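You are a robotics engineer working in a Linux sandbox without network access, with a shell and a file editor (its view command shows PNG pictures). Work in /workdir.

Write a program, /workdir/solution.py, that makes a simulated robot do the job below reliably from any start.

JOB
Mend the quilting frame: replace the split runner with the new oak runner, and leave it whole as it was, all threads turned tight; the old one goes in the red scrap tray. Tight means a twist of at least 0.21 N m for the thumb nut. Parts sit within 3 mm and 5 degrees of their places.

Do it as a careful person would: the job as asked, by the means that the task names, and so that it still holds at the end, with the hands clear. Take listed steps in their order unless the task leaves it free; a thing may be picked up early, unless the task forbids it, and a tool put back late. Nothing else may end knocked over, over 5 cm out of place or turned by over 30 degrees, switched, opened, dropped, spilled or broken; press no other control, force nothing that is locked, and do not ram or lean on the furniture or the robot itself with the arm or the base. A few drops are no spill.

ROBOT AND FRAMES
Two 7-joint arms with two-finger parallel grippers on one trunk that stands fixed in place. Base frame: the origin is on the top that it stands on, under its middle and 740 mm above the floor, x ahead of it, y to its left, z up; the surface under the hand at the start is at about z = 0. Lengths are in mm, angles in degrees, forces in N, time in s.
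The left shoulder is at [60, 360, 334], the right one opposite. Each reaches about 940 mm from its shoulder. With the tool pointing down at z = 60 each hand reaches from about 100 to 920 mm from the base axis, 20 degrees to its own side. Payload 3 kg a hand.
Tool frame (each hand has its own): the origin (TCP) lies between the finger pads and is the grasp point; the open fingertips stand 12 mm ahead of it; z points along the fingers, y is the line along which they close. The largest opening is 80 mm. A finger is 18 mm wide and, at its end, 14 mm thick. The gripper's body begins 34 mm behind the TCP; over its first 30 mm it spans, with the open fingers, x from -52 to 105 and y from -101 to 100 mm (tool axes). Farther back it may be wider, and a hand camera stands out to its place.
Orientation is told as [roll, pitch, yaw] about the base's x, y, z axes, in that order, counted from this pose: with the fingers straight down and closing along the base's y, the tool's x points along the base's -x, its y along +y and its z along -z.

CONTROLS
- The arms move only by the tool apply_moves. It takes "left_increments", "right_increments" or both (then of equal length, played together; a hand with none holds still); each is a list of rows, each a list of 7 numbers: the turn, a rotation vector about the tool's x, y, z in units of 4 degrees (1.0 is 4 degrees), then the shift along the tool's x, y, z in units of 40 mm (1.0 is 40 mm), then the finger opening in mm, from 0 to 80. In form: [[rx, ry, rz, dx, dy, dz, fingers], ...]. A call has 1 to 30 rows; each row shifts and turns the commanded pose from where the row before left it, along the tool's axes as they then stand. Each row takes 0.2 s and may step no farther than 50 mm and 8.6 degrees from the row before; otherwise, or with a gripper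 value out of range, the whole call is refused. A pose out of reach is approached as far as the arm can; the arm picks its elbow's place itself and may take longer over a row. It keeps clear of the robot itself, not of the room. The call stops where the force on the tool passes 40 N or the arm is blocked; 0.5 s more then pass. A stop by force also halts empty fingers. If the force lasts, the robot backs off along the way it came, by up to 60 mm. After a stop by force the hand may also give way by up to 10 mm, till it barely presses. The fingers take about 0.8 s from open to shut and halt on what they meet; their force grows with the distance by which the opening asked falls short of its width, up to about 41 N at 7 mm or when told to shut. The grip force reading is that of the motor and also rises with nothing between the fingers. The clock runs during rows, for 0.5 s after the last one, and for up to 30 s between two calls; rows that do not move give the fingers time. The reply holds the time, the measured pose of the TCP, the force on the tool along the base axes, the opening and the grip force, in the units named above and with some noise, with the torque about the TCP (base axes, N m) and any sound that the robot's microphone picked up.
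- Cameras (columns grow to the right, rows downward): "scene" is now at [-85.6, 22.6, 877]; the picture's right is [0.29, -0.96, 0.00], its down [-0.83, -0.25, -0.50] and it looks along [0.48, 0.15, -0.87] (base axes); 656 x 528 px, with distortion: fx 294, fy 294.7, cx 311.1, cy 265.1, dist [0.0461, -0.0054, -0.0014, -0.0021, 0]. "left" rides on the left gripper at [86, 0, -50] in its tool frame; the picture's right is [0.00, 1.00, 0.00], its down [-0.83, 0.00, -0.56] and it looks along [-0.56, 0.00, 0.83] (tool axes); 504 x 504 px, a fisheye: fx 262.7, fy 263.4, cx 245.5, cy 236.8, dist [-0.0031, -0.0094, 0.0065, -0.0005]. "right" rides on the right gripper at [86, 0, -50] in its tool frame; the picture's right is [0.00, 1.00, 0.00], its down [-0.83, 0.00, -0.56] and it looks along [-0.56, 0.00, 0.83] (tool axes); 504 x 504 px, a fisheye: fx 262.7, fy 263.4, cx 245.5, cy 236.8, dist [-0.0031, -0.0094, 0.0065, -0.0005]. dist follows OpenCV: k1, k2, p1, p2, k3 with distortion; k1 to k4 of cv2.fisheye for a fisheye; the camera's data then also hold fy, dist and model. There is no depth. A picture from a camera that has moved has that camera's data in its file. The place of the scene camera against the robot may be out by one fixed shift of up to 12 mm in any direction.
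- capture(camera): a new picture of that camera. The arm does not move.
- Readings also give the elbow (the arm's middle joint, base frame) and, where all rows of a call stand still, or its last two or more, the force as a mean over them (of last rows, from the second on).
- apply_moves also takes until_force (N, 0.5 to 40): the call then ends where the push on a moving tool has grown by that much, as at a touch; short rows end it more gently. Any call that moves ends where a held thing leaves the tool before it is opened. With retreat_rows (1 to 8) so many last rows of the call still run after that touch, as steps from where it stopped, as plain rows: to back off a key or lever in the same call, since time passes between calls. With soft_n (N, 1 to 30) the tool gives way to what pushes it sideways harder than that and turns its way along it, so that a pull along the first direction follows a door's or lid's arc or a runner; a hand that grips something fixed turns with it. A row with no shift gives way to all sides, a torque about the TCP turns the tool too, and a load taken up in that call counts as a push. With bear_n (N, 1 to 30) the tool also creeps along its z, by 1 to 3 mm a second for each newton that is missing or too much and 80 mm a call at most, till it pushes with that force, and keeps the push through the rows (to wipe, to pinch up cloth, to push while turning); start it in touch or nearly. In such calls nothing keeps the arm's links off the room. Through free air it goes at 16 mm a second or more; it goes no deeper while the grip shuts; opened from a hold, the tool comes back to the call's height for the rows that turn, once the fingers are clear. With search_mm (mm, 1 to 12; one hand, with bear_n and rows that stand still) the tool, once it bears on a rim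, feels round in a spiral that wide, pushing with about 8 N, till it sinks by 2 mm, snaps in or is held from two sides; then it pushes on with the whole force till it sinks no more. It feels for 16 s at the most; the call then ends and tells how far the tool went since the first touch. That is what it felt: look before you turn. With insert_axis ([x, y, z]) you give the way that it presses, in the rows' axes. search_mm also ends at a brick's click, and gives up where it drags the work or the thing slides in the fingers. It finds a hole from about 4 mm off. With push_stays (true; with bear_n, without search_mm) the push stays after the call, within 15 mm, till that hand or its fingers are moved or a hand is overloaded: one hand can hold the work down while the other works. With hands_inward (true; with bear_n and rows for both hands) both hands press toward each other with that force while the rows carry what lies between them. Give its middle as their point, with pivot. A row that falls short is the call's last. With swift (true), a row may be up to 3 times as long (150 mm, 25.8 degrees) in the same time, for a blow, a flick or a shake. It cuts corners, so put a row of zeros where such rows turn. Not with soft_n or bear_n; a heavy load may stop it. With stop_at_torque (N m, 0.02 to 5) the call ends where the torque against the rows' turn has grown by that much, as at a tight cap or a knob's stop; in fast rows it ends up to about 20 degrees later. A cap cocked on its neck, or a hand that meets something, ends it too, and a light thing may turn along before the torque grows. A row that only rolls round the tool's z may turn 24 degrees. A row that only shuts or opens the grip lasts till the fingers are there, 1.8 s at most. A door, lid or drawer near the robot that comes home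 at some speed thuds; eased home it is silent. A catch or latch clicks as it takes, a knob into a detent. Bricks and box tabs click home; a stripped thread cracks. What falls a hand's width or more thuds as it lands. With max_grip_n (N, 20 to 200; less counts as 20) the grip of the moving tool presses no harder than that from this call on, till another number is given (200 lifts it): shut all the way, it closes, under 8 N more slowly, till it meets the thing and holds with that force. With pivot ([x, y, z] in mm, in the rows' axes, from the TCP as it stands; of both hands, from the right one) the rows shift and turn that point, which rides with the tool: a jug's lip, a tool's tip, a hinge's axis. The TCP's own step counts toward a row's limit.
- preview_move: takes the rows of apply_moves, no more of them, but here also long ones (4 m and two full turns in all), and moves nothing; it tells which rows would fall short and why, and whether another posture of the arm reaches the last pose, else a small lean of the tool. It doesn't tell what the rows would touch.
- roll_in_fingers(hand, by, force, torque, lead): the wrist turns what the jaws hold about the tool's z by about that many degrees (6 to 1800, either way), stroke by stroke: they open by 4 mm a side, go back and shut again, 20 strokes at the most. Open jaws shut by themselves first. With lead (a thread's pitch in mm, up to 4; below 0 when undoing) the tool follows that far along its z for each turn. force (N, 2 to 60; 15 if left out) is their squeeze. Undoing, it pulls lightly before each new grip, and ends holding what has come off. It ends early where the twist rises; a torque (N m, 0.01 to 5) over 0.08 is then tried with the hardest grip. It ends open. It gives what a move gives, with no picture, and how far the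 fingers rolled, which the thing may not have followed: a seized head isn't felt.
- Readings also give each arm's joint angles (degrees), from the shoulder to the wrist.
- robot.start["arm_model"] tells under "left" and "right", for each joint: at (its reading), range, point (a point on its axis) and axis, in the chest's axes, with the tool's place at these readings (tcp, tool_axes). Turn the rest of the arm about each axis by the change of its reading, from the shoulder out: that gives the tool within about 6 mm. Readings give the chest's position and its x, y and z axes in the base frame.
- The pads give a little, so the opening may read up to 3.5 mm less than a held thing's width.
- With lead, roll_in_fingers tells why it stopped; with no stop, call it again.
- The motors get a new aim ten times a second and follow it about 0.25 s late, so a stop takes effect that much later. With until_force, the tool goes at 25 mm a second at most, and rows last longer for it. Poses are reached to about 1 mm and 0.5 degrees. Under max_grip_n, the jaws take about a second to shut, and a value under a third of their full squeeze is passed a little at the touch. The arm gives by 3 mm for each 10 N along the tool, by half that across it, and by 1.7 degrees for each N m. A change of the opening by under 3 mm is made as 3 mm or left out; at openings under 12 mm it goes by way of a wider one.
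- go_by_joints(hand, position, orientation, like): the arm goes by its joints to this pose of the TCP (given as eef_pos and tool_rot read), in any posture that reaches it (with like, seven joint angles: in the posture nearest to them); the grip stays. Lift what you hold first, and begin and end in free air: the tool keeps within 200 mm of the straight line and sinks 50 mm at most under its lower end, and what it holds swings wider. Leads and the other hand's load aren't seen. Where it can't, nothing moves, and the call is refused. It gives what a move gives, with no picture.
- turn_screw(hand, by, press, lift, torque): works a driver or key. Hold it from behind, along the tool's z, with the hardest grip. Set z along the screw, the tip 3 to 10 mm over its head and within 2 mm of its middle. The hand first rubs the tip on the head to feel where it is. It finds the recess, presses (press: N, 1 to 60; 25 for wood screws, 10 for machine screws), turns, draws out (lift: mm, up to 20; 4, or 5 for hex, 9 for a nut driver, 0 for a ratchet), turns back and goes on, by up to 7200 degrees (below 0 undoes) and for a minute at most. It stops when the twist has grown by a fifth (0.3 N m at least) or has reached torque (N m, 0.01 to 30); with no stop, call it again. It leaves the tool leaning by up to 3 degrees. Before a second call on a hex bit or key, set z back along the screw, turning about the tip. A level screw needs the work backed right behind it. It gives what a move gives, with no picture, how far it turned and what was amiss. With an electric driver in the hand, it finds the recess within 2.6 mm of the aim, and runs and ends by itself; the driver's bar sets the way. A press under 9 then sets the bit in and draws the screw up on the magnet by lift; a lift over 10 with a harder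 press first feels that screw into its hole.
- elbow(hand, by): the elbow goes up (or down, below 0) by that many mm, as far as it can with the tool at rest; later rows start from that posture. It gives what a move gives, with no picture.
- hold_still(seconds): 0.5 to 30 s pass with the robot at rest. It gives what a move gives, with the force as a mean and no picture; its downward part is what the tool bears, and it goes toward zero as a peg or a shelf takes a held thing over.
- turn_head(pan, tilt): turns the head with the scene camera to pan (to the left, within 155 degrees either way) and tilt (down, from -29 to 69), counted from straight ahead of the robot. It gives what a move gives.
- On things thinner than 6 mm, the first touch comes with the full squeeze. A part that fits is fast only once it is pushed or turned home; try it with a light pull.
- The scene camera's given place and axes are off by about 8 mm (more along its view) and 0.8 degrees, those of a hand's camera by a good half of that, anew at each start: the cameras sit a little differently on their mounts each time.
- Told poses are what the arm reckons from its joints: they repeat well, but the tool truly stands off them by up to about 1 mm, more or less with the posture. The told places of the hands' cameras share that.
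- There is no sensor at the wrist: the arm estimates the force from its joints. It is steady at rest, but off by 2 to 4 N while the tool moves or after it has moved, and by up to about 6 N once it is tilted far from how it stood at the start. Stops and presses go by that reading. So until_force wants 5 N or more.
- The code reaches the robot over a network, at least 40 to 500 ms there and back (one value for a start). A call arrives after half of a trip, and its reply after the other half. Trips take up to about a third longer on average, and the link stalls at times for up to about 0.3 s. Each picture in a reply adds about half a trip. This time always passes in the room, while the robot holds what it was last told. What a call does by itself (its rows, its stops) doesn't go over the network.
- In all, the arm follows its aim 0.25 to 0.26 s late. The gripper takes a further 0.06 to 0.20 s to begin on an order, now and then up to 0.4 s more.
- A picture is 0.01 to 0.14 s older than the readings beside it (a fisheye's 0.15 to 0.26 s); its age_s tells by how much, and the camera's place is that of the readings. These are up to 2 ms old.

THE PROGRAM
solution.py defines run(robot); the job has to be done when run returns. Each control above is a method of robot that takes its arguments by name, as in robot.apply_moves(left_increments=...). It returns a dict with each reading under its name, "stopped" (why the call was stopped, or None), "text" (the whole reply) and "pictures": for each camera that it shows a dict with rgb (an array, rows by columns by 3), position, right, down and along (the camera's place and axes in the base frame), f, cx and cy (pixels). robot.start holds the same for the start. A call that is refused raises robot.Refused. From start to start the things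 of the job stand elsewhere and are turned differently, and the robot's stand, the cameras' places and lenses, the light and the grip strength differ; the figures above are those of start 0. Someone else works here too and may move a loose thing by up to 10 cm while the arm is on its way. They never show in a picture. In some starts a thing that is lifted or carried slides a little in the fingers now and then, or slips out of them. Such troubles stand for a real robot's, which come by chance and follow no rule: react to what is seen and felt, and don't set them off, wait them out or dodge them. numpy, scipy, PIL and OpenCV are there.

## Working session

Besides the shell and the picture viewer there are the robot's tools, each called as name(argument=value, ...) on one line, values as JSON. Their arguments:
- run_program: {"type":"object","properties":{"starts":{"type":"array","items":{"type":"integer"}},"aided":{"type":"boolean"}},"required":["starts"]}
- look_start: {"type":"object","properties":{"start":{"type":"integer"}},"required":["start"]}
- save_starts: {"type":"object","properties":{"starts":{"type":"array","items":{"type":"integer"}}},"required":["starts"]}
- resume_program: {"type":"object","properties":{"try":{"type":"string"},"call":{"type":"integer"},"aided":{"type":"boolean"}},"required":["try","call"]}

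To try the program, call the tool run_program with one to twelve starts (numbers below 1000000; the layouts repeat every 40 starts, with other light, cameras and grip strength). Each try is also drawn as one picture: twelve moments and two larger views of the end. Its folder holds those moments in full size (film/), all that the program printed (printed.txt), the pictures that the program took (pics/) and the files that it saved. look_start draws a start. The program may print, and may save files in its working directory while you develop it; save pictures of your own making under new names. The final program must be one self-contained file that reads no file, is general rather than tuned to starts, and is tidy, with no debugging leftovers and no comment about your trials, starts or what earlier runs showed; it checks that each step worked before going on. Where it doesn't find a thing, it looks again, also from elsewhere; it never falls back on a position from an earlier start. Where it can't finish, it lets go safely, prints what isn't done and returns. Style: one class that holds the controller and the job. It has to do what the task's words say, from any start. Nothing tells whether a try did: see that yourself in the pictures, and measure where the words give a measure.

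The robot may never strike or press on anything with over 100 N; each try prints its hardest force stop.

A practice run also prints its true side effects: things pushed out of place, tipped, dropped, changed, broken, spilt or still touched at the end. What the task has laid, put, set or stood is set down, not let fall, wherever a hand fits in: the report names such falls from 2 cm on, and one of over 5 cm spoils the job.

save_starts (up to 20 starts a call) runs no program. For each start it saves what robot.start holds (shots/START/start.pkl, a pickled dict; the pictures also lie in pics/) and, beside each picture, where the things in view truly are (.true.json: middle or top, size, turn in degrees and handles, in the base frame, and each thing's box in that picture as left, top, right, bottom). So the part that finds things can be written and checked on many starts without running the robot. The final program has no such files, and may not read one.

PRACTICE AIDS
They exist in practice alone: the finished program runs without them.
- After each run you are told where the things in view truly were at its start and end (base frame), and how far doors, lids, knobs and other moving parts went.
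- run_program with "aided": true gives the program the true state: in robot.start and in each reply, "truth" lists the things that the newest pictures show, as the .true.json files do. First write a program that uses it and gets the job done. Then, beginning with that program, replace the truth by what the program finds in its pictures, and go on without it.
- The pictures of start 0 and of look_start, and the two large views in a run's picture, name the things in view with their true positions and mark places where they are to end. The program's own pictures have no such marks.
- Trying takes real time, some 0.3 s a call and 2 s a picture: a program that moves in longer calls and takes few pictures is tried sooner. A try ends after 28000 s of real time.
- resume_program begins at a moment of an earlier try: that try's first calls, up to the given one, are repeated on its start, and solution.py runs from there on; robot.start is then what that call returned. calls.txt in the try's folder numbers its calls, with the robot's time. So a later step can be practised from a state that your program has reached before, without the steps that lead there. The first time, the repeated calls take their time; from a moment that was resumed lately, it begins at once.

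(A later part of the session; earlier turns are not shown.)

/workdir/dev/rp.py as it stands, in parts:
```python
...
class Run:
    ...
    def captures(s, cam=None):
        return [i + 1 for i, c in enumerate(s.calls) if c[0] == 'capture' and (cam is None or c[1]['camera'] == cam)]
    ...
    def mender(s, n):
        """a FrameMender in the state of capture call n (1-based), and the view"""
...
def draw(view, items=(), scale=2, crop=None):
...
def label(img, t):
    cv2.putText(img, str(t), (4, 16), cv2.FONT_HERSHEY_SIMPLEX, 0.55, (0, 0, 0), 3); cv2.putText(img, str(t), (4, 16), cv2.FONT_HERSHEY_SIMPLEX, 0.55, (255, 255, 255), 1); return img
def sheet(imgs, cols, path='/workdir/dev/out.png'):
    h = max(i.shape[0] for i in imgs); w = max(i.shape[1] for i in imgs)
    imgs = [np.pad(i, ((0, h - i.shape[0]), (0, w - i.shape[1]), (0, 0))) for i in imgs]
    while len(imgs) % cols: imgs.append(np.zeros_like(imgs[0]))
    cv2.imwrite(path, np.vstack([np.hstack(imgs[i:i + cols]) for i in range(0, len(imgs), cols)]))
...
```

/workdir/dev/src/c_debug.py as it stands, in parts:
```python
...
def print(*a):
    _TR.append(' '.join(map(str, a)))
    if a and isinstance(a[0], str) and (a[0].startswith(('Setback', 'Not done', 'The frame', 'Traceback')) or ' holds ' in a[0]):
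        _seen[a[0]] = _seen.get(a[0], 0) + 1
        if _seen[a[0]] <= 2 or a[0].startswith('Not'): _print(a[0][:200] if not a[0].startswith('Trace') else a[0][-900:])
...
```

View /workdir/dev/67_plan.png

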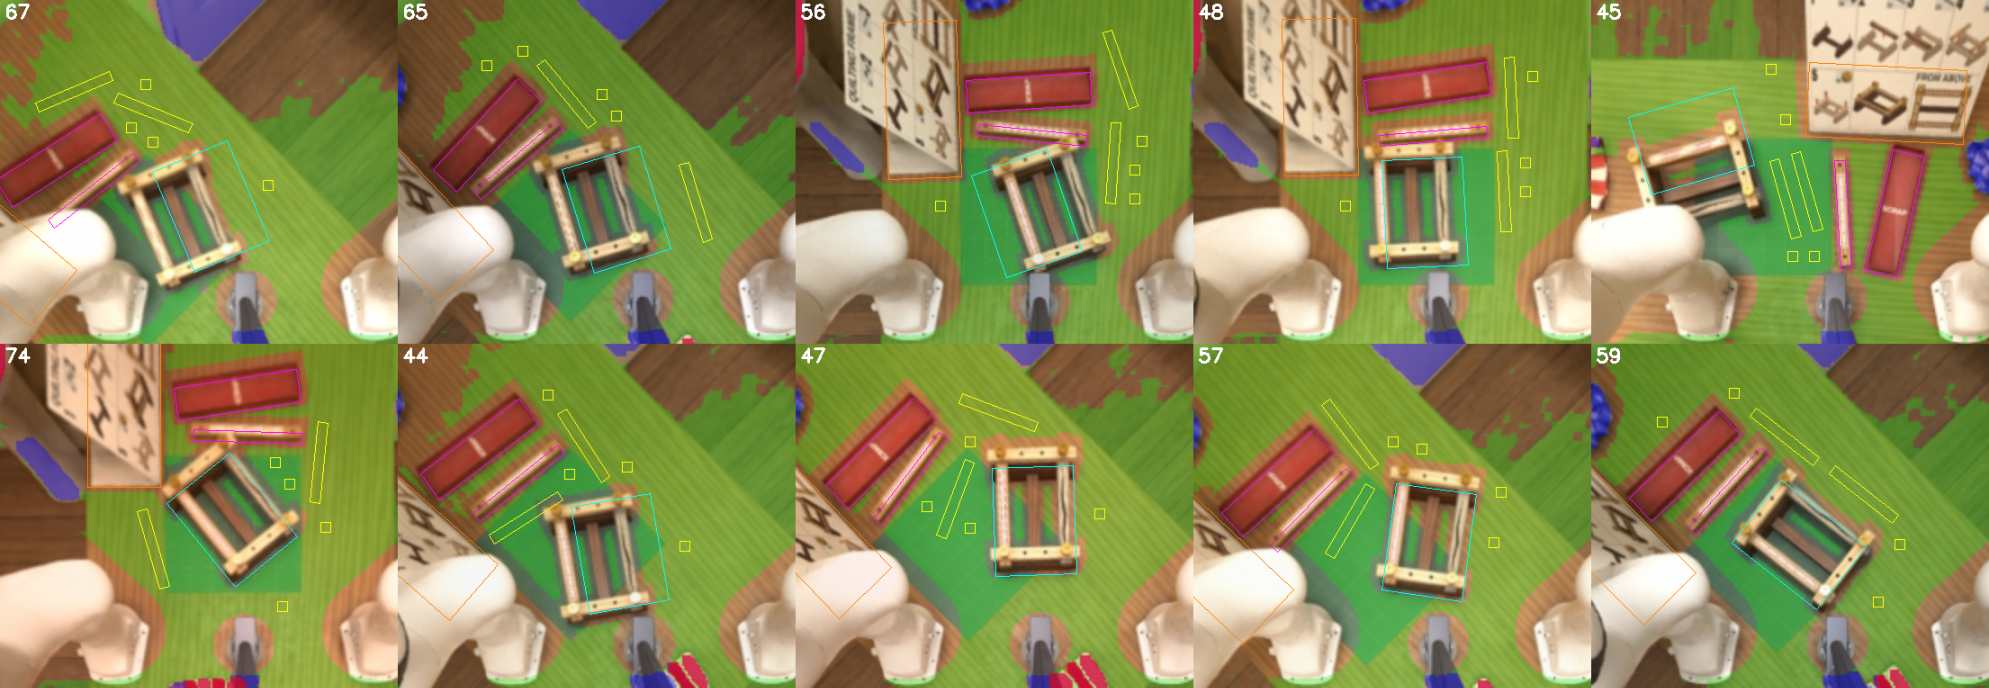

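run_program(starts=[107,112,114,96,88,85,79,78,86,90,105,80])

```text
start 107: the program ran to its end; ended at 570 s after 278 calls; force stops 0; side effects: none; picture: runs/013_start107/film.png
truly, at the start (base frame, mm): frame stand middle [218.0, 165.0, 48.0], turned 23.0 degrees; oak runner middle [188.0, 237.0, 59.0], turned 23.0 degrees; oak runner middle [325.0, 419.0, 9.0], turned 128.0 degrees; frame stretcher middle [103.0, 117.0, 75.0], turned 113.0 degrees; frame stretcher middle [333.0, 214.0, 75.0], turned 113.0 degrees; thumb nut middle [133.0, 45.0, 90.0], turned 23.0 degrees; thumb nut middle [72.0, 189.0, 90.0], turned 23.0 degrees; thumb nut middle [363.0, 142.0, 90.0], turned 23.0 degrees; thumb nut middle [303.0, 286.0, 90.0], turned 23.0 degrees; split runner middle [248.0, 94.0, 59.0], turned 23.0 degrees; scrap tray top [408.0, 522.0, 4.0], turned 32.0 degrees; red scrap tray middle [408.0, 522.0, 11.0], turned 32.0 degrees; quilting frame leaflet middle [156.0, 699.0, 133.0], turned 45.0 degrees
truly, at the end (base frame, mm): frame stand middle [218.0, 165.0, 48.0], turned 23.0 degrees; oak runner middle [188.0, 237.0, 59.0], turned 23.0 degrees; oak runner middle [325.0, 419.0, 9.0], turned 128.0 degrees; frame stretcher middle [103.0, 117.0, 75.0], turned 113.0 degrees; frame stretcher middle [333.0, 214.0, 75.0], turned 113.0 degrees; thumb nut middle [133.0, 45.0, 90.0], turned 23.0 degrees; thumb nut middle [72.0, 189.0, 90.0], turned 23.0 degrees; thumb nut middle [363.0, 142.0, 90.0], turned 23.0 degrees; thumb nut middle [303.0, 286.0, 90.0], turned 23.0 degrees; split runner middle [248.0, 94.0, 59.0], turned 23.0 degrees; scrap tray top [408.0, 522.0, 4.0], turned 32.0 degrees
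Setback: new runner was not found.
Setback: new runner was not found.
Not done: find the work; take thumb nut 1 off; take thumb nut 2 off; take thumb nut 3 off; take thumb nut 4 off; take stretcher 1 off; take stretcher 2 off; put the split runner in the scrap tray; put

start 112: the program ran to its end; ended at 1516 s after 835 calls; force stops 0; side effects: none; picture: runs/013_start112/film.png
truly, at the start (base frame, mm): frame stand middle [344.0, 8.0, 48.0], turned 37.0 degrees; oak runner middle [297.0, 71.0, 59.0], turned 37.0 degrees; oak runner middle [572.0, 8.0, 9.0], turned 84.0 degrees; frame stretcher middle [244.0, -67.0, 75.0], turned 127.0 degrees; frame stretcher middle [443.0, 83.0, 75.0], turned 127.0 degrees; thumb nut middle [291.0, -129.0, 90.0], turned 37.0 degrees; thumb nut middle [197.0, -5.0, 90.0], turned 37.0 degrees; thumb nut middle [490.0, 21.0, 90.0], turned 37.0 degrees; thumb nut middle [396.0, 146.0, 90.0], turned 37.0 degrees; split runner middle [390.0, -54.0, 59.0], turned 37.0 degrees; scrap tray top [721.0, 17.0, 4.0], turned 5.0 degrees; quilting frame leaflet middle [648.0, 326.0, 133.0], turned 4.0 degrees; red scrap tray middle [721.0, 17.0, 11.0], turned 5.0 degrees
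truly, at the end (base frame, mm): frame stand middle [340.0, 6.0, 48.0], turned 36.0 degrees; oak runner middle [294.0, 69.0, 59.0], turned 36.0 degrees; oak runner middle [386.0, -57.0, 59.0], turned 36.0 degrees; frame stretcher middle [240.0, -67.0, 75.0], turned 126.0 degrees; frame stretcher middle [441.0, 80.0, 75.0], turned 126.0 degrees; thumb nut middle [285.0, -130.0, 90.0], turned 150.0 degrees; thumb nut middle [193.0, -4.0, 90.0], turned 41.0 degrees; thumb nut middle [487.0, 17.0, 90.0], turned -120.0 degrees; thumb nut middle [395.0, 143.0, 90.0], turned 101.0 degrees; split runner middle [717.0, 20.0, 13.0], turned 96.0 degrees; scrap tray top [721.0, 17.0, 4.0], turned 5.0 degrees
thumb nut 1 holds 0.29 N m
thumb nut 2 holds 0.30 N m
thumb nut 3 holds 0.35 N m
thumb nut 4 holds 0.28 N m
The frame is mended.

start 114: the program ran to its end; ended at 1437 s after 661 calls; force stops 0; side effects: none; picture: runs/013_start114/film.png
truly, at the start (base frame, mm): frame stand middle [365.0, 34.0, 48.0], turned 39.0 degrees; oak runner middle [316.0, 95.0, 59.0], turned 39.0 degrees; oak runner middle [597.0, -9.0, 9.0], turned 88.0 degrees; frame stretcher middle [267.0, -44.0, 75.0], turned 129.0 degrees; frame stretcher middle [462.0, 112.0, 75.0], turned 129.0 degrees; thumb nut middle [315.0, -105.0, 90.0], turned 39.0 degrees; thumb nut middle [218.0, 17.0, 90.0], turned 39.0 degrees; thumb nut middle [511.0, 51.0, 90.0], turned 39.0 degrees; thumb nut middle [414.0, 173.0, 90.0], turned 39.0 degrees; split runner middle [413.0, -27.0, 59.0], turned 39.0 degrees; scrap tray top [709.0, 17.0, 4.0], turned 8.0 degrees; quilting frame leaflet middle [667.0, 326.0, 133.0], turned 0.0 degrees; red scrap tray middle [709.0, 17.0, 11.0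], turned 8.0 degrees
truly, at the end (base frame, mm): frame stand middle [342.0, 15.0, 48.0], turned 38.0 degrees; oak runner middle [293.0, 77.0, 59.0], turned 38.0 degrees; oak runner middle [429.0, 54.0, 62.0], turned 0.0 degrees; frame stretcher middle [143.0, 136.0, 7.0], turned 173.0 degrees; frame stretcher middle [523.0, -206.0, 7.0], turned 173.0 degrees; thumb nut middle [682.0, -225.0, 8.0], turned -171.0 degrees; thumb nut middle [281.0, 255.0, 8.0], turned -151.0 degrees; thumb nut middle [522.0, -125.0, 8.0], turned 177.0 degrees; thumb nut middle [462.0, -126.0, 8.0], turned 70.0 degrees; split runner middle [705.0, 20.0, 13.0], turned -82.0 degrees; scrap tray top [709.0, 17.0, 4.0], turned 8.0 degrees
Setback: new runner slipped out of the fingers.
Setback: new runner was not found again.
Setback: new runner was not found again.
Not done: put new runner on; put stretcher 1 on; put stretcher 2 on; put thumb nut 1 on; tighten thumb nut 1; put thumb nut 2 on; tighten thumb nut 2; put thumb nut 3 on; tighten thumb nut 3; put thum

start 96: the program ran to its end; ended at 1784 s after 1125 calls; force stops 0; side effects: none; picture: runs/013_start96/film.png
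truly, at the start (base frame, mm): frame stand middle [253.0, -29.0, 48.0], turned 19.0 degrees; oak runner middle [227.0, 45.0, 59.0], turned 19.0 degrees; oak runner middle [478.0, 22.0, 9.0], turned 84.0 degrees; frame stretcher middle [134.0, -70.0, 75.0], turned 109.0 degrees; frame stretcher middle [371.0, 11.0, 75.0], turned 109.0 degrees; thumb nut middle [160.0, -144.0, 90.0], turned 19.0 degrees; thumb nut middle [109.0, 4.0, 90.0], turned 19.0 degrees; thumb nut middle [396.0, -62.0, 90.0], turned 19.0 degrees; thumb nut middle [346.0, 85.0, 90.0], turned 19.0 degrees; split runner middle [278.0, -103.0, 59.0], turned 19.0 degrees; scrap tray top [593.0, 31.0, 4.0], turned 4.0 degrees; quilting frame leaflet middle [580.0, 328.0, 133.0], turned 2.0 degrees; red scrap tray middle [593.0, 31.0, 11.0], turned 4.0 degrees; blue doll quilt middle [888.0, 148.0, 22.0], its own corners [[886.0, 59.0, 3.0], [823.0, 177.0, 3.0], [906.0, 267.0, 9.0], [876.0, 141.0, 72.0]], 27% lying open
truly, at the end (base frame, mm): frame stand middle [249.0, -29.0, 48.0], turned 19.0 degrees; oak runner middle [225.0, 45.0, 59.0], turned 19.0 degrees; oak runner middle [275.0, -103.0, 59.0], turned 19.0 degrees; frame stretcher middle [131.0, -68.0, 75.0], turned 109.0 degrees; frame stretcher middle [367.0, 11.0, 75.0], turned 109.0 degrees; thumb nut middle [156.0, -142.0, 90.0], turned 110.0 degrees; thumb nut middle [106.0, 5.0, 90.0], turned 134.0 degrees; thumb nut middle [393.0, -63.0, 90.0], turned -91.0 degrees; thumb nut middle [343.0, 85.0, 90.0], turned -131.0 degrees; split runner middle [590.0, 28.0, 13.0], turned 94.0 degrees; scrap tray top [593.0, 31.0, 4.0], turned 4.0 degrees
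Setback: thumb nut 3 slipped out of the fingers.
Setback: thumb nut 1 did not come tight.
thumb nut 1 holds 0.33 N m
thumb nut 2 holds 0.31 N m
thumb nut 3 holds 0.31 N m
thumb nut 4 holds 0.32 N m
The frame is mended.

start 88: the program ran to its end; ended at 1365 s after 815 calls; force stops 0; side effects: none; picture: runs/013_start88/film.png
truly, at the start (base frame, mm): frame stand middle [262.0, 67.0, 48.0], turned 3.0 degrees; oak runner middle [258.0, 145.0, 59.0], turned 3.0 degrees; oak runner middle [477.0, 13.0, 9.0], turned 95.0 degrees; frame stretcher middle [137.0, 61.0, 75.0], turned 93.0 degrees; frame stretcher middle [387.0, 73.0, 75.0], turned 93.0 degrees; thumb nut middle [141.0, -17.0, 90.0], turned 3.0 degrees; thumb nut middle [133.0, 139.0, 90.0], turned 3.0 degrees; thumb nut middle [391.0, -4.0, 90.0], turned 3.0 degrees; thumb nut middle [383.0, 151.0, 90.0], turned 3.0 degrees; split runner middle [266.0, -11.0, 59.0], turned 3.0 degrees; scrap tray top [609.0, 28.0, 4.0], turned 8.0 degrees; quilting frame leaflet middle [586.0, 329.0, 133.0], turned 1.0 degrees; red scrap tray middle [609.0, 28.0, 11.0], turned 8.0 degrees
truly, at the end (base frame, mm): frame stand middle [262.0, 67.0, 48.0], turned 3.0 degrees; oak runner middle [259.0, 145.0, 59.0], turned 3.0 degrees; oak runner middle [267.0, -11.0, 59.0], turned -177.0 degrees; frame stretcher middle [137.0, 61.0, 75.0], turned 93.0 degrees; frame stretcher middle [387.0, 73.0, 75.0], turned 93.0 degrees; thumb nut middle [141.0, -17.0, 90.0], turned 13.0 degrees; thumb nut middle [134.0, 139.0, 90.0], turned -79.0 degrees; thumb nut middle [391.0, -5.0, 90.0], turned 134.0 degrees; thumb nut middle [383.0, 151.0, 90.0], turned -81.0 degrees; split runner middle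 [609.0, 32.0, 13.0], turned 98.0 degrees; scrap tray top [609.0, 29.0, 4.0], turned 8.0 degrees
thumb nut 1 holds 0.35 N m
thumb nut 2 holds 0.29 N m
thumb nut 3 holds 0.30 N m
thumb nut 4 holds 0.36 N m
The frame is mended.

start 85: the program ran to its end; ended at 1177 s after 675 calls; force stops 0; side effects: none; picture: runs/013_start85/film.png
truly, at the start (base frame, mm): frame stand middle [319.0, 359.0, 48.0], turned -74.0 degrees; oak runner middle [394.0, 381.0, 59.0], turned -74.0 degrees; oak runner middle [263.0, -19.0, 9.0], turned 3.0 degrees; frame stretcher middle [284.0, 479.0, 75.0], turned 16.0 degrees; frame stretcher middle [355.0, 239.0, 75.0], turned 16.0 degrees; thumb nut middle [209.0, 457.0, 90.0], turned -74.0 degrees; thumb nut middle [359.0, 501.0, 90.0], turned -74.0 degrees; thumb nut middle [280.0, 217.0, 90.0], turned -74.0 degrees; thumb nut middle [430.0, 261.0, 90.0], turned -74.0 degrees; split runner middle [245.0, 337.0, 59.0], turned -74.0 degrees; scrap tray top [270.0, -164.0, 4.0], turned -102.0 degrees; quilting frame leaflet middle [577.0, -141.0, 133.0], turned -92.0 degrees; red doll quilt middle [374.0, 724.0, 19.0], its own corners [[368.0, 718.0, 3.0], [454.0, 779.0, 14.0], [422.0, 641.0, 30.0], [294.0, 636.0, 3.0]], 34% lying open
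truly, at the end (base frame, mm): frame stand middle [462.0, 403.0, 48.0], turned -74.0 degrees; oak runner middle [536.0, 425.0, 59.0], turned -74.0 degrees; oak runner middle [387.0, 381.0, 59.0], turned 106.0 degrees; frame stretcher middle [426.0, 522.0, 75.0], turned 16.0 degrees; frame stretcher middle [497.0, 283.0, 75.0], turned 16.0 degrees; thumb nut middle [244.0, 122.0, 8.0], turned 5.0 degrees; thumb nut middle [443.0, 102.0, 8.0], turned -20.0 degrees; thumb nut middle [255.0, 297.0, 8.0], turned 86.0 degrees; thumb nut middle [572.0, 305.0, 90.0], turned -152.0 degrees; split runner middle [267.0, -159.0, 13.0], turned 168.0 degrees; scrap tray top [270.0, -164.0, 4.0], turned -102.0 degrees
thumb nut 1 holds 0.32 N m
Setback: the right arm found no way.
Setback: the right arm found no way.
Not done: put thumb nut 2 on; tighten thumb nut 2; put thumb nut 3 on; tighten thumb nut 3; put thumb nut 4 on; tighten thumb nut 4; leave the frame where it stood.

start 79: the program ran to its end; ended at 1427 s after 827 calls; force stops 0; side effects: none; picture: runs/013_start79/film.png
truly, at the start (base frame, mm): frame stand middle [228.0, -83.0, 48.0], turned -3.0 degrees; oak runner middle [232.0, -5.0, 59.0], turned -3.0 degrees; oak runner middle [586.0, 20.0, 9.0], turned 81.0 degrees; frame stretcher middle [103.0, -76.0, 75.0], turned 87.0 degrees; frame stretcher middle [353.0, -90.0, 75.0], turned 87.0 degrees; thumb nut middle [99.0, -154.0, 90.0], turned -3.0 degrees; thumb nut middle [108.0, 2.0, 90.0], turned -3.0 degrees; thumb nut middle [348.0, -168.0, 90.0], turned -3.0 degrees; thumb nut middle [357.0, -12.0, 90.0], turned -3.0 degrees; split runner middle [224.0, -161.0, 59.0], turned -3.0 degrees; scrap tray top [705.0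, 21.0, 4.0], turned -6.0 degrees; quilting frame leaflet middle [674.0, 324.0, 133.0], turned 0.0 degrees; red scrap tray middle [705.0, 21.0, 11.0], turned -6.0 degrees
truly, at the end (base frame, mm): frame stand middle [227.0, -81.0, 48.0], turned -4.0 degrees; oak runner middle [233.0, -3.0, 59.0], turned -4.0 degrees; oak runner middle [222.0, -159.0, 59.0], turned -4.0 degrees; frame stretcher middle [103.0, -72.0, 75.0], turned 86.0 degrees; frame stretcher middle [352.0, -90.0, 75.0], turned 86.0 degrees; thumb nut middle [97.0, -150.0, 90.0], turned 92.0 degrees; thumb nut middle [109.0, 6.0, 90.0], turned 122.0 degrees; thumb nut middle [346.0, -168.0, 90.0], turned 146.0 degrees; thumb nut middle [358.0, -12.0, 90.0], turned 152.0 degrees; split runner middle [703.0, 24.0, 13.0], turned -96.0 degrees; scrap tray top [705.0, 21.0, 4.0], turned -6.0 degrees
thumb nut 1 holds 0.31 N m
thumb nut 2 holds 0.34 N m
thumb nut 3 holds 0.31 N m
thumb nut 4 holds 0.42 N m
The frame is mended.

start 78: the program ran to its end; ended at 1351 s after 762 calls; force stops 0; side effects: none; picture: runs/013_start78/film.png
truly, at the start (base frame, mm): frame stand middle [259.0, -94.0, 48.0], turned 45.0 degrees; oak runner middle [204.0, -39.0, 59.0], turned 45.0 degrees; oak runner middle [585.0, 28.0, 9.0], turned 86.0 degrees; frame stretcher middle [170.0, -182.0, 75.0], turned 135.0 degrees; frame stretcher middle [348.0, -7.0, 75.0], turned 135.0 degrees; thumb nut middle [225.0, -238.0, 90.0], turned 45.0 degrees; thumb nut middle [115.0, -127.0, 90.0], turned 45.0 degrees; thumb nut middle [403.0, -62.0, 90.0], turned 45.0 degrees; thumb nut middle [293.0, 49.0, 90.0], turned 45.0 degrees; split runner middle [314.0, -150.0, 59.0], turned 45.0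 degrees; scrap tray top [698.0, 32.0, 4.0], turned -8.0 degrees; red scrap tray middle [698.0, 32.0, 11.0], turned -8.0 degrees; quilting frame leaflet middle [688.0, 338.0, 133.0], turned 1.0 degrees
truly, at the end (base frame, mm): frame stand middle [258.0, -94.0, 48.0], turned 44.0 degrees; oak runner middle [203.0, -38.0, 59.0], turned 44.0 degrees; oak runner middle [311.0, -150.0, 59.0], turned 44.0 degrees; frame stretcher middle [167.0, -180.0, 75.0], turned 134.0 degrees; frame stretcher middle [348.0, -7.0, 75.0], turned 134.0 degrees; thumb nut middle [221.0, -237.0, 90.0], turned 158.0 degrees; thumb nut middle [113.0, -124.0, 90.0], turned 15.0 degrees; thumb nut middle [402.0, -64.0, 90.0], turned -121.0 degrees; thumb nut middle [294.0, 49.0, 90.0], turned -162.0 degrees; split runner middle [696.0, 35.0, 13.0], turned 82.0 degrees; scrap tray top [698.0, 32.0, 4.0], turned -8.0 degrees
thumb nut 1 holds 0.38 N m
thumb nut 2 holds 0.31 N m
thumb nut 3 holds 0.39 N m
thumb nut 4 holds 0.34 N m
The frame is mended.

start 86: the program ran to its end; ended at 1546 s after 825 calls; force stops 1, the hardest at 40 N; side effects: none; picture: runs/013_start86/film.png
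truly, at the start (base frame, mm): frame stand middle [238.0, -67.0, 48.0], turned -23.0 degrees; oak runner middle [269.0, 5.0, 59.0], turned -23.0 degrees; oak runner middle [583.0, 6.0, 9.0], turned 89.0 degrees; frame stretcher middle [123.0, -18.0, 75.0], turned 67.0 degrees; frame stretcher middle [353.0, -116.0, 75.0], turned 67.0 degrees; thumb nut middle [92.0, -89.0, 90.0], turned -23.0 degrees; thumb nut middle [154.0, 54.0, 90.0], turned -23.0 degrees; thumb nut middle [322.0, -188.0, 90.0], turned -23.0 degrees; thumb nut middle [384.0, -44.0, 90.0], turned -23.0 degrees; split runner middle [207.0, -139.0, 59.0], turned -23.0 degrees; scrap tray top [712.0, 22.0, 4.0], turned -1.0 degrees; quilting frame leaflet middle [688.0, 330.0, 133.0], turned -2.0 degrees; red scrap tray middle [712.0, 22.0, 11.0], turned -1.0 degrees
truly, at the end (base frame, mm): frame stand middle [239.0, -66.0, 48.0], turned -24.0 degrees; oak runner middle [271.0, 5.0, 59.0], turned -24.0 degrees; oak runner middle [208.0, -137.0, 59.0], turned -24.0 degrees; frame stretcher middle [125.0, -16.0, 75.0], turned 66.0 degrees; frame stretcher middle [354.0, -116.0, 75.0], turned 66.0 degrees; thumb nut middle [94.0, -87.0, 90.0], turned 27.0 degrees; thumb nut middle [156.0, 56.0, 90.0], turned -114.0 degrees; thumb nut middle [323.0, -187.0, 90.0], turned 96.0 degrees; thumb nut middle [385.0, -45.0, 90.0], turned -20.0 degrees; split runner middle [709.0, 18.0, 13.0], turned -91.0 degrees; scrap tray top [712.0, 22.0, 4.0], turned -1.0 degrees
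thumb nut 1 holds 0.35 N m
thumb nut 2 holds 0.31 N m
thumb nut 3 holds 0.29 N m
thumb nut 4 holds 0.29 N m
The frame is mended.

start 90: the program ran to its end; ended at 1444 s after 920 calls; force stops 0; side effects: none; picture: runs/013_start90/film.png
truly, at the start (base frame, mm): frame stand middle [504.0, 341.0, 48.0], turned -85.0 degrees; oak runner middle [581.0, 348.0, 59.0], turned -85.0 degrees; oak runner middle [351.0, -46.0, 9.0], turned -5.0 degrees; frame stretcher middle [492.0, 465.0, 75.0], turned 5.0 degrees; frame stretcher middle [515.0, 216.0, 75.0], turned 5.0 degrees; thumb nut middle [415.0, 458.0, 90.0], turned -85.0 degrees; thumb nut middle [570.0, 472.0, 90.0], turned -85.0 degrees; thumb nut middle [437.0, 209.0, 90.0], turned -85.0 degrees; thumb nut middle [593.0, 223.0, 90.0], turned -85.0 degrees; split runner middle [426.0, 334.0, 59.0], turned -85.0 degrees; scrap tray top [367.0, -163.0, 4.0], turned -86.0 degrees; quilting frame leaflet middle [675.0, -103.0, 133.0], turned -87.0 degrees; red doll quilt middle [474.0, 724.0, 19.0], its own corners [[468.0, 718.0, 3.0], [554.0, 779.0, 14.0], [522.0, 641.0, 30.0], [394.0, 636.0, 3.0]], 34% lying open; red scrap tray middle [367.0, -163.0, 11.0], turned -86.0 degrees
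truly, at the end (base frame, mm): frame stand middle [499.0, 341.0, 48.0], turned -86.0 degrees; oak runner middle [577.0, 346.0, 59.0], turned -86.0 degrees; oak runner middle [421.0, 336.0, 59.0], turned 94.0 degrees; frame stretcher middle [491.0, 466.0, 75.0], turned 4.0 degrees; frame stretcher middle [508.0, 216.0, 75.0], turned 4.0 degrees; thumb nut middle [413.0, 461.0, 90.0], turned 93.0 degrees; thumb nut middle [569.0, 471.0, 90.0], turned 8.0 degrees; thumb nut middle [430.0, 211.0, 90.0], turned -130.0 degrees; thumb nut middle [586.0, 222.0, 90.0], turned -26.0 degrees; split runner middle [369.0, -159.0, 13.0], turned -176.0 degrees; scrap tray top [367.0, -163.0, 4.0], turned -86.0 degrees
thumb nut 1 holds 0.32 N m
thumb nut 2 holds 0.39 N m
thumb nut 3 holds 0.28 N m
thumb nut 4 holds 0.29 N m
The frame is mended.

start 105: the program ran to its end; ended at 1508 s after 875 calls; force stops 0; side effects: none; picture: runs/013_start105/film.png
truly, at the start (base frame, mm): frame stand middle [256.0, 129.0, 48.0], turned 17.0 degrees; oak runner middle [233.0, 204.0, 59.0], turned 17.0 degrees; oak runner middle [410.0, 346.0, 9.0], turned 130.0 degrees; frame stretcher middle [136.0, 93.0, 75.0], turned 107.0 degrees; frame stretcher middle [375.0, 166.0, 75.0], turned 107.0 degrees; thumb nut middle [159.0, 18.0, 90.0], turned 17.0 degrees; thumb nut middle [113.0, 167.0, 90.0], turned 17.0 degrees; thumb nut middle [398.0, 91.0, 90.0], turned 17.0 degrees; thumb nut middle [352.0, 241.0, 90.0], turned 17.0 degrees; split runner middle [279.0, 55.0, 59.0], turned 17.0 degrees; scrap tray top [476.0, 431.0, 4.0], turned 47.0 degrees; quilting frame leaflet middle [247.0, 634.0, 133.0], turned 42.0 degrees; red scrap tray middle [476.0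, 431.0, 11.0], turned 47.0 degrees; blue doll quilt middle [594.0, 732.0, 22.0], its own corners [[656.0, 669.0, 3.0], [528.0, 707.0, 3.0], [523.0, 829.0, 9.0], [590.0, 719.0, 72.0]], 27% lying open
truly, at the end (base frame, mm): frame stand middle [254.0, 128.0, 48.0], turned 17.0 degrees; oak runner middle [232.0, 202.0, 59.0], turned 17.0 degrees; oak runner middle [276.0, 52.0, 59.0], turned 17.0 degrees; frame stretcher middle [134.0, 92.0, 75.0], turned 107.0 degrees; frame stretcher middle [374.0, 164.0, 75.0], turned 106.0 degrees; thumb nut middle [157.0, 17.0, 90.0], turned -9.0 degrees; thumb nut middle [112.0, 167.0, 90.0], turned -22.0 degrees; thumb nut middle [396.0, 89.0, 90.0], turned -53.0 degrees; thumb nut middle [352.0, 238.0, 90.0], turned -105.0 degrees; split runner middle [477.0, 432.0, 13.0], turned 137.0 degrees; scrap tray top [476.0, 431.0, 4.0], turned 47.0 degrees
thumb nut 1 holds 0.40 N m
thumb nut 2 holds 0.34 N m
thumb nut 3 holds 0.34 N m
thumb nut 4 holds 0.30 N m
The frame is mended.

start 80: the program ran to its end; ended at 1616 s after 996 calls; force stops 0; side effects: none; picture: runs/013_start80/film.png
truly, at the start (base frame, mm): frame stand middle [427.0, 360.0, 48.0], turned -137.0 degrees; oak runner middle [480.0, 303.0, 59.0], turned -137.0 degrees; oak runner middle [366.0, -37.0, 9.0], turned 4.0 degrees; frame stretcher middle [518.0, 445.0, 75.0], turned -47.0 degrees; frame stretcher middle [335.0, 274.0, 75.0], turned -47.0 degrees; thumb nut middle [465.0, 502.0, 90.0], turned -137.0 degrees; thumb nut middle [571.0, 388.0, 90.0], turned -137.0 degrees; thumb nut middle [282.0, 332.0, 90.0], turned -137.0 degrees; thumb nut middle [388.0, 217.0, 90.0], turned -137.0 degrees; split runner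 middle [374.0, 417.0, 59.0], turned -137.0 degrees; scrap tray top [380.0, -169.0, 4.0], turned -91.0 degrees; quilting frame leaflet middle [679.0, -114.0, 133.0], turned -91.0 degrees; red scrap tray middle [380.0, -169.0, 11.0], turned -91.0 degrees; red doll quilt middle [474.0, 724.0, 19.0], its own corners [[468.0, 718.0, 3.0], [554.0, 779.0, 14.0], [522.0, 641.0, 30.0], [394.0, 636.0, 3.0]], 34% lying open
truly, at the end (base frame, mm): frame stand middle [488.0, 294.0, 48.0], turned -138.0 degrees; oak runner middle [540.0, 236.0, 59.0], turned -138.0 degrees; oak runner middle [437.0, 352.0, 59.0], turned 42.0 degrees; frame stretcher middle [581.0, 377.0, 75.0], turned -48.0 degrees; frame stretcher middle [396.0, 210.0, 75.0], turned -48.0 degrees; thumb nut middle [136.0, -50.0, 8.0], turned 145.0 degrees; thumb nut middle [633.0, 320.0, 90.0], turned -85.0 degrees; thumb nut middle [343.0, 268.0, 90.0], turned -53.0 degrees; thumb nut middle [448.0, 152.0, 90.0], turned -168.0 degrees; split runner middle [380.0, -165.0, 13.0], turned 179.0 degrees; scrap tray top [380.0, -169.0, 4.0], turned -91.0 degrees
thumb nut 1 holds 0.29 N m
thumb nut 2 holds 0.30 N m
thumb nut 3 holds 0.29 N m
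Setback: thumb nut 4 slipped out of the fingers.
Setback: the right arm found no way.
Setback: the right arm found no way.
Not done: put thumb nut 4 on; tighten thumb nut 4; leave the frame where it stood.
```

```bash
cd /workdir/runs; for s in 85 80; do echo == $s; grep -a -n -m1 'found no way\.' 013_start$s/trace.txt | cut -d: -f1 | { read n; sed -n "$((n-9)),$((n+1))p" 013_start$s/trace.txt | sed -e 's/np.float64//g' -E -e 's/([0-9]+\.[0-9])[0-9]+/\1/g' | cut -c1-260; }; done; echo == 86; grep -a -B8 -A6 '!!' 013_start86/trace.txt | cut -c1-220
```

```text
== 85
  997.5 #567   see_loose view thumb nut 2 -> False 
  997.5 #567   >sight thumb nut 2
 1005.5 #571     recognise view (264.0 222.9 0.0 y-107.9) 280 2.0 0 [10,10,1.5,0.1] f -> fit(255.7 297.6 0.3 y-107.9) s0.9 n40 d0.3 
 1005.5 #571    see_loose view thumb nut 2 280 90 -> True 
 1005.5 #571   sight -> view 
REFUSED go_by_joints {'hand': 'right', 'position': [255.6, 297.5, 150.0], 'orientation': [0.0, 0.0, -149.9], 'like': [73.4, 35.8, 0.0, 94.5, 0.0, 49.6, -136.5]} it found no way there; nothing moved
REFUSED go_by_joints {'hand': 'right', 'position': [255.6, 297.5, 150.0], 'orientation': [0.0, 0.0, -149.9], 'like': [73.4, 35.8, 0.0, 94.5, 0.0, 49.6, -136.5]} it found no way there; nothing moved
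REFUSED go_by_joints {'hand': 'right', 'position': [255.6, 297.5, 150.0], 'orientation': [0.0, 0.0, -149.9], 'like': [73.4, 35.8, 0.0, 94.5, 0.0, 49.6, -136.5]} it found no way there; nothing moved
REFUSED go_by_joints {'hand': 'right', 'position': [255.6, 297.5, 150.0], 'orientation': [0.0, 0.0, -149.9], 'like': [73.4, 35.8, 0.0, 94.5, 0.0, 49.6, -136.5]} it found no way there; nothing moved
Setback: the right arm found no way.
 1017.2 #579 >transfer thumb nut 2 seat
== 80
 1356.6 #863    see_frame view 30 -> False (487.6 293.5 -0.4 y-138.0)
 1356.6 #863   find_lost -> None 
 1371.7 #868    recognise view (135.4 -51.8 0.0 y-0.0) 130 2.0 0 [10,10,1.5,0.1] f -> fit(137.2 -50.9 -0.5 y0.0) s0.5 n29 d0.6 
 1371.7 #868   see_loose view thumb nut 4 -> False 
 1371.7 #868   >sight thumb nut 4
 1378.4 #870   !! go_by_joints stopped (right hand): the arm was blocked; the commanded pose is now the measured one []
 1379.9 #871   !! go_by_joints stopped (right hand): the arm was blocked (upper arm on something outside); the commanded pose is now the measured one []
 1381.3 #872   !! go_by_joints stopped (right hand): the arm was blocked (upper arm on something outside); the commanded pose is now the measured one []
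 1386.3 #875   !! go_by_joints stopped (right hand): the arm was blocked; the commanded pose is now the measured one []
Setback: the right arm found no way.
 1386.3 #875 >transfer thumb nut 4 seat
== 86
```

```bash
cd /workdir/runs; echo == 107; head -60 013_start107/trace.txt | cut -c1-170 | grep -a -v 'see_loose view\|redness' | tail -32; echo == 114; grep -a -B14 -A12 -m1 'slipped' 013_start114/trace.txt | cut -c1-200
```

```text
== 107
   29.1 #15   recognise view (225.8 157.3 7.6 y22.9) 130 3.00 -> fit(229.0 169.6 7.8 y22.9) s0.93 n776 d0.10 
   34.3 #18   recognise view (229.0 169.6 7.8 y22.9) 130 3.00 -> fit(219.2 176.9 7.9 y22.9) s0.92 n664 d0.10 
   34.3 #18  calibrate -> True 
   34.3 #18  >survey
   41.8 #20   see_leaflet view -> None (150.0 685.0 0.0 y47.8)
   41.8 #20   recognise view (218.4 165.8 0.0 y22.8) 130 4.00 -> fit(208.8 159.0 -7.5 y22.8) s0.81 n669 d0.77 
   41.8 #20   see_leaflet view -> None (172.5 702.5 0.0 y49.7)
   41.8 #20    recognise view (400.0 50.0 0.0 y0.0) 480 4.00 90 [20,20,5,0.50] f -> fit(411.6 524.8 -7.1 y-58.1) s0.87 n185 d2.38 
   41.8 #20    recognise view (400.0 50.0 0.0 y0.0) 480 4.00 90 [20,20,5,0.50] f -> fit(326.2 420.0 -0.1 y-52.4) s0.61 n112 d3.04 
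   41.8 #20   >sight new runner
   48.7 #23     recognise view (400.0 50.0 0.0 y0.0) 280 2.00 90 [10,10,1.50,0.10] f -> fit(389.9 326.9 0.1 y-52.0) s0.42 n71 d1.13 
   54.1 #26     recognise view (400.0 50.0 0.0 y0.0) 280 2.00 90 [10,10,1.50,0.10] f -> fit(395.3 321.8 -0.2 y-54.3) s0.30 n57 d1.61 
   60.0 #29     recognise view (400.0 50.0 0.0 y0.0) 280 2.00 90 [10,10,1.50,0.10] f -> fit(517.6 2.2 0.0 y45.2) s0.24 n51 d2.85 
   66.6 #32     recognise view (400.0 50.0 0.0 y0.0) 280 2.00 90 [10,10,1.50,0.10] f -> fit(387.8 330.6 0.3 y-51.9) s0.41 n88 d1.14 
   72.5 #35     recognise view (400.0 50.0 0.0 y0.0) 280 2.00 90 [10,10,1.50,0.10] f -> fit(647.5 -114.7 -0.1 y-45.0) s0.32 n60 d1.63 
   77.4 #38     recognise view (400.0 50.0 0.0 y0.0) 280 2.00 90 [10,10,1.50,0.10] f -> fit(226.3 135.3 -0.1 y22.7) s0.52 n50 d1.15 
   82.5 #40    see_leaflet view -> None (172.5 702.5 0.0 y49.7)
   82.5 #40     recognise view (400.0 50.0 0.0 y0.0) 480 4.00 90 [20,20,5,0.50] f -> fit(325.9 419.8 -0.0 y-52.2) s0.61 n112 d3.07 
   89.0 #43     recognise view (400.0 50.0 0.0 y0.0) 280 2.00 90 [10,10,1.50,0.10] f -> fit(385.9 332.7 0.2 y-52.0) s0.45 n86 d2.16 
Setback: new runner was not found.
   94.8 #45  see_leaflet view -> None (172.5 702.5 0.0 y49.7)
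   94.8 #45  recognise view (218.4 165.8 0.0 y22.8) 480 4.00 90 [20,20,5,0.50] -> fit(218.6 165.8 -0.2 y22.8) s0.81 n668 d0.78 
   94.8 #45  >survey
   94.8 #46   see_leaflet view -> None (172.5 702.5 0.0 y49.7)
   94.8 #46   recognise view (218.6 165.8 0.0 y22.8) 130 4.00 -> fit(218.6 165.8 -0.2 y22.8) s0.81 n668 d0.78 
   94.8 #46    recognise view (411.6 524.8 0.0 y-58.1) 480 4.00 90 [20,20,5,0.50] f -> fit(411.7 525.1 -7.3 y-58.1) s0.87 n186 d2.38 
   94.8 #46    recognise view (400.0 50.0 0.0 y0.0) 480 4.00 90 [20,20,5,0.50] f -> fit(326.2 420.0 -0.1 y-52.3) s0.61 n113 d3.04 
   94.8 #46   >sight new runner
  105.6 #49     recognise view (400.0 50.0 0.0 y0.0) 280 2.00 90 [10,10,1.50,0.10] f -> fit(389.0 328.3 0.3 y-52.0) s0.43 n73 d1.15 
  111.3 #52     recognise view (400.0 50.0 0.0 y0.0) 280 2.00 90 [10,10,1.50,0.10] f -> fit(394.8 322.3 -0.0 y-54.8) s0.31 n58 d1.70 
  117.4 #55     recognise view (400.0 50.0 0.0 y0.0) 280 2.00 90 [10,10,1.50,0.10] f -> fit(495.2 -19.5 0.0 y45.3) s0.25 n52 d3.85 
  123.5 #58     recognise view (400.0 50.0 0.0 y0.0) 280 2.00 90 [10,10,1.50,0.10] f -> fit(387.2 331.2 0.3 y-51.9) s0.42 n89 d1.18 
== 114
  584.9 #287 transfer -> None 
  584.9 #287 >transfer new runner seat
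  584.9 #287  >take new runner seat
  590.3 #292    recognise view (596.9 -7.4 0.0 y87.8) 130 2.00 40 [10,10,1.50,0.10] f -> fit(596.8 -8.5 0.1 y87.8) s0.97 n243 d0.18 
  590.3 #292   see_loose view new runner -> True 
  593.7 #296    recognise view (596.8 -8.5 0.0 y87.8) 130 2.00 40 [10,10,1.50,0.10] f -> fit(596.6 -8.3 0.1 y87.8) s0.96 n253 d0.12 
  593.7 #296   see_loose view new runner -> True 
  606.2 #310   settle right (595.8 -28.3 35.1 y87.8) -> None [ 0.42  0.16 -0.14  0.02  0.08  0.06]
  608.7 #311   touch_down right 19.10 8.00 -> 18.83 (596.0 -28.7 18.8 y87.8) F[0.2, 1.4, 0.0] w44.4
  610.7 #314   follow view new runner -> None [ 20.24  -0.02 -18.66   0.09  -0.11  -0.03] looks [ 20.26   0.03 -18.55   0.23  -0.2   -0.02]
  613.7 #316  take -> right 
  613.7 #316  >put_on right
  615.7 #317   !! go_by_joints stopped (right hand): the held thing left the tool; the commanded pose is now the measured one []
  617.0 #318   let_go right 0 -> None (417.3 37.3 154.4 y58.1) F[-1.3, 2.1, 1.2] w37.0
Setback: new runner slipped out of the fingers.
  617.0 #318 >transfer new runner seat
  617.0 #318  >take new runner seat
  617.0 #318   >find_lost new runner
  619.1 #321    see_frame view 30 -> True (340.3 16.1 0.4 y38.3)
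  623.3 #324    see_frame view 30 -> True (341.4 16.2 0.8 y38.5)
  633.2 #327    see_frame view 30 -> True (340.9 15.9 0.9 y38.4)
  637.3 #330    see_frame view 30 -> True (341.1 16.4 1.0 y38.3)
  647.2 #333    see_frame view 30 -> True (341.4 16.1 0.5 y38.4)
  651.4 #336    see_frame view 30 -> True (340.4 15.8 0.5 y38.4)
  663.0 #339    see_frame view 30 -> True (341.1 16.7 0.3 y38.4)
  669.4 #344    see_frame view 30 -> True (340.5 16.3 0.1 y38.3)
  680.0 #347    see_frame view 30 -> True (340.4 16.0 0.5 y38.4)
```

```bash
cd /workdir/dev; cat > t6.py <<'E'
from rp import *
ims=[]
R=Run('013_start114')
for n in (321,324):
    m,v=R.mender(n); ims.append(label(draw(v,[],1),'114 #%d'%n))
R=Run('013_start80')
for n in [k for k in R.captures() if 855<k<870]:
    m,v=R.mender(n); ims.append(label(draw(v,[],1),'80 #%d'%n))
R=Run('013_start107'); m,v=R.mender(20); ims.append(label(draw(v,[],1)[:504,:504],'107'))
sheet(ims,3)
R=Run('013_start80')
for n in range(864,890):
    name,k,d,s=R.calls[n-1]
    if name=='go_by_joints': print(n,np.round(k['position']),np.round(k['like']), d.get('right_eef_pos'), d.get('right_joint angles'), d.get('right_elbow'),d['stopped'] and d['stopped'][22:70])
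E
python3 t6.py; cd ../runs; grep -a -n 'slipped' -B12 013_start80/trace.txt | cut -c1-200; grep -a -i 'stop' 013_start86/calls.txt | head -5;  grep -a -B22 -A12 'did not come' 013_start96/trace.txt | cut -c1-180 | grep -a -v 'stroke'
```

```text
864 [ 379. -446.  560.] [-15. -38.   0. 120.   0.  97.   0.] [378.5, -445.9, 559.6] [-14.1, -37.6, -0.6, 120.0, -0.4, 97.7, 0.4] [-64.0, -329.9, 635.1] None
865 [135. -52. 150.] [  80.   -2.    0.  153.    0.   29. -100.] [378.7, -445.8, 559.5] [-14.0, -37.5, -0.6, 120.0, -0.4, 97.7, 0.3] [-63.1, -329.9, 634.9] None
869 [379. 445. 560.] [-15. -38.   0. 120.   0.  97.   0.] [378.7, -445.7, 559.5] [-14.0, -37.5, -0.6, 120.0, -0.4, 97.7, 0.3] [-63.1, -329.9, 634.9] None
870 [135. -52. 240.] [  76.  -35.    0.  166.    0.   48. -104.] [251.0, -73.5, 305.7] [56.2, -35.0, 0.3, 155.9, -0.3, 59.5, -81.1] [-4.0, -454.1, 640.1] the arm was blocked; the commanded pose is now t
871 [250. -74. 306.] [ 56. -35.   0. 156.   0.  59. -81.] [250.8, -74.3, 304.2] [56.1, -35.0, 0.1, 156.3, 0.0, 59.2, -81.4] [-4.0, -454.1, 640.1] the arm was blocked (upper arm on something outs
872 [249. -77. 304.] [ 56. -36.   0. 157.   0.  59. -81.] [249.7, -75.6, 301.6] [56.2, -35.0, 0.2, 156.5, -0.1, 59.3, -81.4] [-4.0, -454.1, 640.1] the arm was blocked (upper arm on something outs
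873 [293. -11. 392.] [ 56. -25.   0. 135.   0.  69. -81.] [293.3, -10.5, 392.1] [56.0, -24.6, 0.3, 134.9, 0.1, 69.7, -81.6] [28.0, -406.0, 656.0] None
874 [293. -11. 392.] [  56.  -25.    0.  135.    0.   69. -104.] [293.0, -10.5, 391.9] [56.1, -24.6, 0.2, 135.1, 0.1, 69.6, -103.9] [28.0, -407.1, 656.0] None
875 [135. -52. 240.] [  76.  -35.    0.  166.    0.   48. -104.] [146.1, -45.7, 249.1] [74.3, -33.8, 0.6, 164.2, -0.1, 49.8, -103.5] [30.2, -462.9, 641.9] the arm was blocked; the commanded pose is now t
876 [ 379. -446.  560.] [-15. -38.   0. 120.   0.  97.   0.] [169.5, -47.0, 261.0] [70.7, -34.0, 0.1, 162.4, -0.2, 51.7, -98.6] [23.9, -461.7, 641.9] the arm was blocked; the commanded pose is now t
877 [169. -48. 261.] [ 71. -34.   0. 163.   0.  52. -99.] [169.4, -47.0, 260.9] [70.7, -34.0, 0.1, 162.4, -0.2, 51.7, -98.6] [23.9, -461.7, 641.9] None
878 [169. -48. 261.] [ 71. -34.   0. 163.   0.  52.   0.] [169.6, -47.9, 259.5] [69.9, -33.9, 0.7, 162.6, 0.7, 51.5, -93.1] [22.0, -461.1, 642.1] the arm was blocked (upper arm on something outs
879 [173. -39. 260.] [ 71. -32.   0. 161.   0.  51. -93.] [172.3, -39.0, 259.3] [69.9, -31.9, 0.8, 161.2, 0.7, 50.9, -93.1] [26.0, -451.0, 645.9] None
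880 [173. -39. 260.] [ 71. -32.   0. 161.   0.  51.   0.] [172.4, -39.3, 259.1] [69.0, -32.1, 1.8, 161.4, 1.1, 50.6, -0.8] [21.9, -451.0, 645.9] None
881 [ 379. -446.  560.] [-15. -38.   0. 120.   0.  97.   0.] [378.6, -446.0, 559.9] [-14.4, -37.4, -0.5, 119.9, -0.1, 97.8, 0.2] [-63.0, -329.0, 634.8] None
882 [135. -52. 150.] [  80.   -2.    0.  153.    0.   29. -100.] [378.9, -445.7, 559.8] [-14.4, -37.4, -0.4, 119.9, -0.2, 97.8, 0.2] [-63.0, -329.0, 634.8] None
886 [379. 445. 560.] [-15. -38.   0. 120.   0.  97.   0.] [378.9, -445.7, 559.8] [-14.4, -37.4, -0.4, 119.9, -0.2, 97.8, 0.2] [-63.0, -329.0, 634.8] None
887 [135. -52. 240.] [  76.  -35.    0.  166.    0.   48. -104.] [208.8, -59.1, 278.3] [63.3, -34.3, 0.6, 159.6, -0.3, 55.6, -89.2] [10.1, -458.0, 641.9] the arm was blocked; the commanded pose is now t
888 [208. -60. 278.] [ 64. -35.   0. 160.   0.  55. -90.] [208.5, -59.2, 276.4] [63.4, -34.3, 0.6, 159.9, -0.3, 55.1, -89.3] [10.1, -458.0, 641.9] the arm was blocked (upper arm on something outs
889 [210. -55. 276.] [ 64. -34.   0. 160.   0.  54. -90.] [210.5, -55.5, 276.9] [63.5, -33.8, 0.2, 159.7, 0.2, 54.3, -89.8] [12.0, -456.0, 643.0] None
530- 1312.9 #826 tighten -> None 
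531- 1312.9 #826 >transfer thumb nut 4 seat
532- 1312.9 #826  >take thumb nut 4 seat
533- 1319.0 #830    recognise view (165.7 -25.4 0.0 y-165.4) 130 2.00 0 [10,10,1.50,0.10] f -> fit(165.9 -25.1 0.2 y-165.3) s0.93 n46 d0.45 
534- 1319.0 #830   see_loose view thumb nut 4 -> True 
535- 1322.3 #834    recognise view (165.9 -25.1 0.0 y-165.3) 130 2.00 0 [10,10,1.50,0.10] f -> fit(165.9 -25.2 0.6 y-165.7) s0.87 n44 d0.47 
536- 1322.3 #834   see_loose view thumb nut 4 -> True 
537- 1334.8 #848   settle left (165.9 -25.2 33.6 y150.0) -> None [ 0.35 -0.01  0.5   0.09 -0.4  -0.34]
538- 1337.4 #849   touch_down left 15.64 8.00 -> 15.45 (165.8 -25.3 15.5 y150.2) F[1.3, -1.8, -0.4] w43.5
539- 1339.4 #852   follow view thumb nut 4 -> None [ -0.07   0.22 -15.07   0.09  -0.29  -0.24] looks [  0.31   0.24 -15.32   0.1   -0.28  -0.24]
540- 1342.0 #854   !! apply_moves stopped in row 4 (left hand): the held thing left the tool; the commanded pose is now the measured one []
541- 1343.2 #855   let_go left 0 -> None (165.2 -24.8 105.4 y150.3) F[-0.5, -1.0, -1.7] w34.0
542:Setback: thumb nut 4 slipped out of the fingers.
 1144.4 #688  held_twist left -> -0.08 
 1148.6 #691  held_twist left -> 0.20 
 1152.4 #694  held_twist left -> 0.21 
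 1156.2 #697  held_twist left -> -0.01 
 1160.0 #700  held_twist left -> -0.14 
 1165.6 #703  held_twist left -> -0.13 
 1169.6 #706  held_twist left -> 0.23 
 1173.6 #709  held_twist left -> 0.02 
 1177.3 #712  held_twist left -> -0.02 
 1181.5 #715  held_twist left -> 0.09 
 1184.7 #719  see_frame view -> True (258.8 35.6 0.4 y19.2)
 1184.7 #719   see_mounted view thumb nut 1 -> fit(351.5 150.7 82.2 y19.2) s0.71 n35 d0.61 
 1184.7 #719  sits view thumb nut 1 -> True 
Setback: thumb nut 1 did not come tight.
 1184.7 #719 >tighten thumb nut 1
 1186.9 #722  see_frame view -> True (258.8 35.6 0.3 y19.2)
 1186.9 #722  see_mounted view thumb nut 1 [1,1,0.10,0.05] -> fit(351.7 150.6 82.3 y19.2) s0.71 n35 d0.20 
 1199.7 #736  settle left (351.7 150.6 115.3 y150.0) -> None [-0.64 -0.13  0.04 -0.2   0.22 -0.08]
 1202.4 #737  touch_down left 97.32 8.00 -> 97.49 (351.2 151.0 97.5 y150.1) F[-0.5, -1.2, 1.1] w43.7
 1206.5 #740  held_twist left -> 0.15 
 1210.3 #743  held_twist left -> -0.03 
 1214.8 #746  held_twist left -> 0.06 
```

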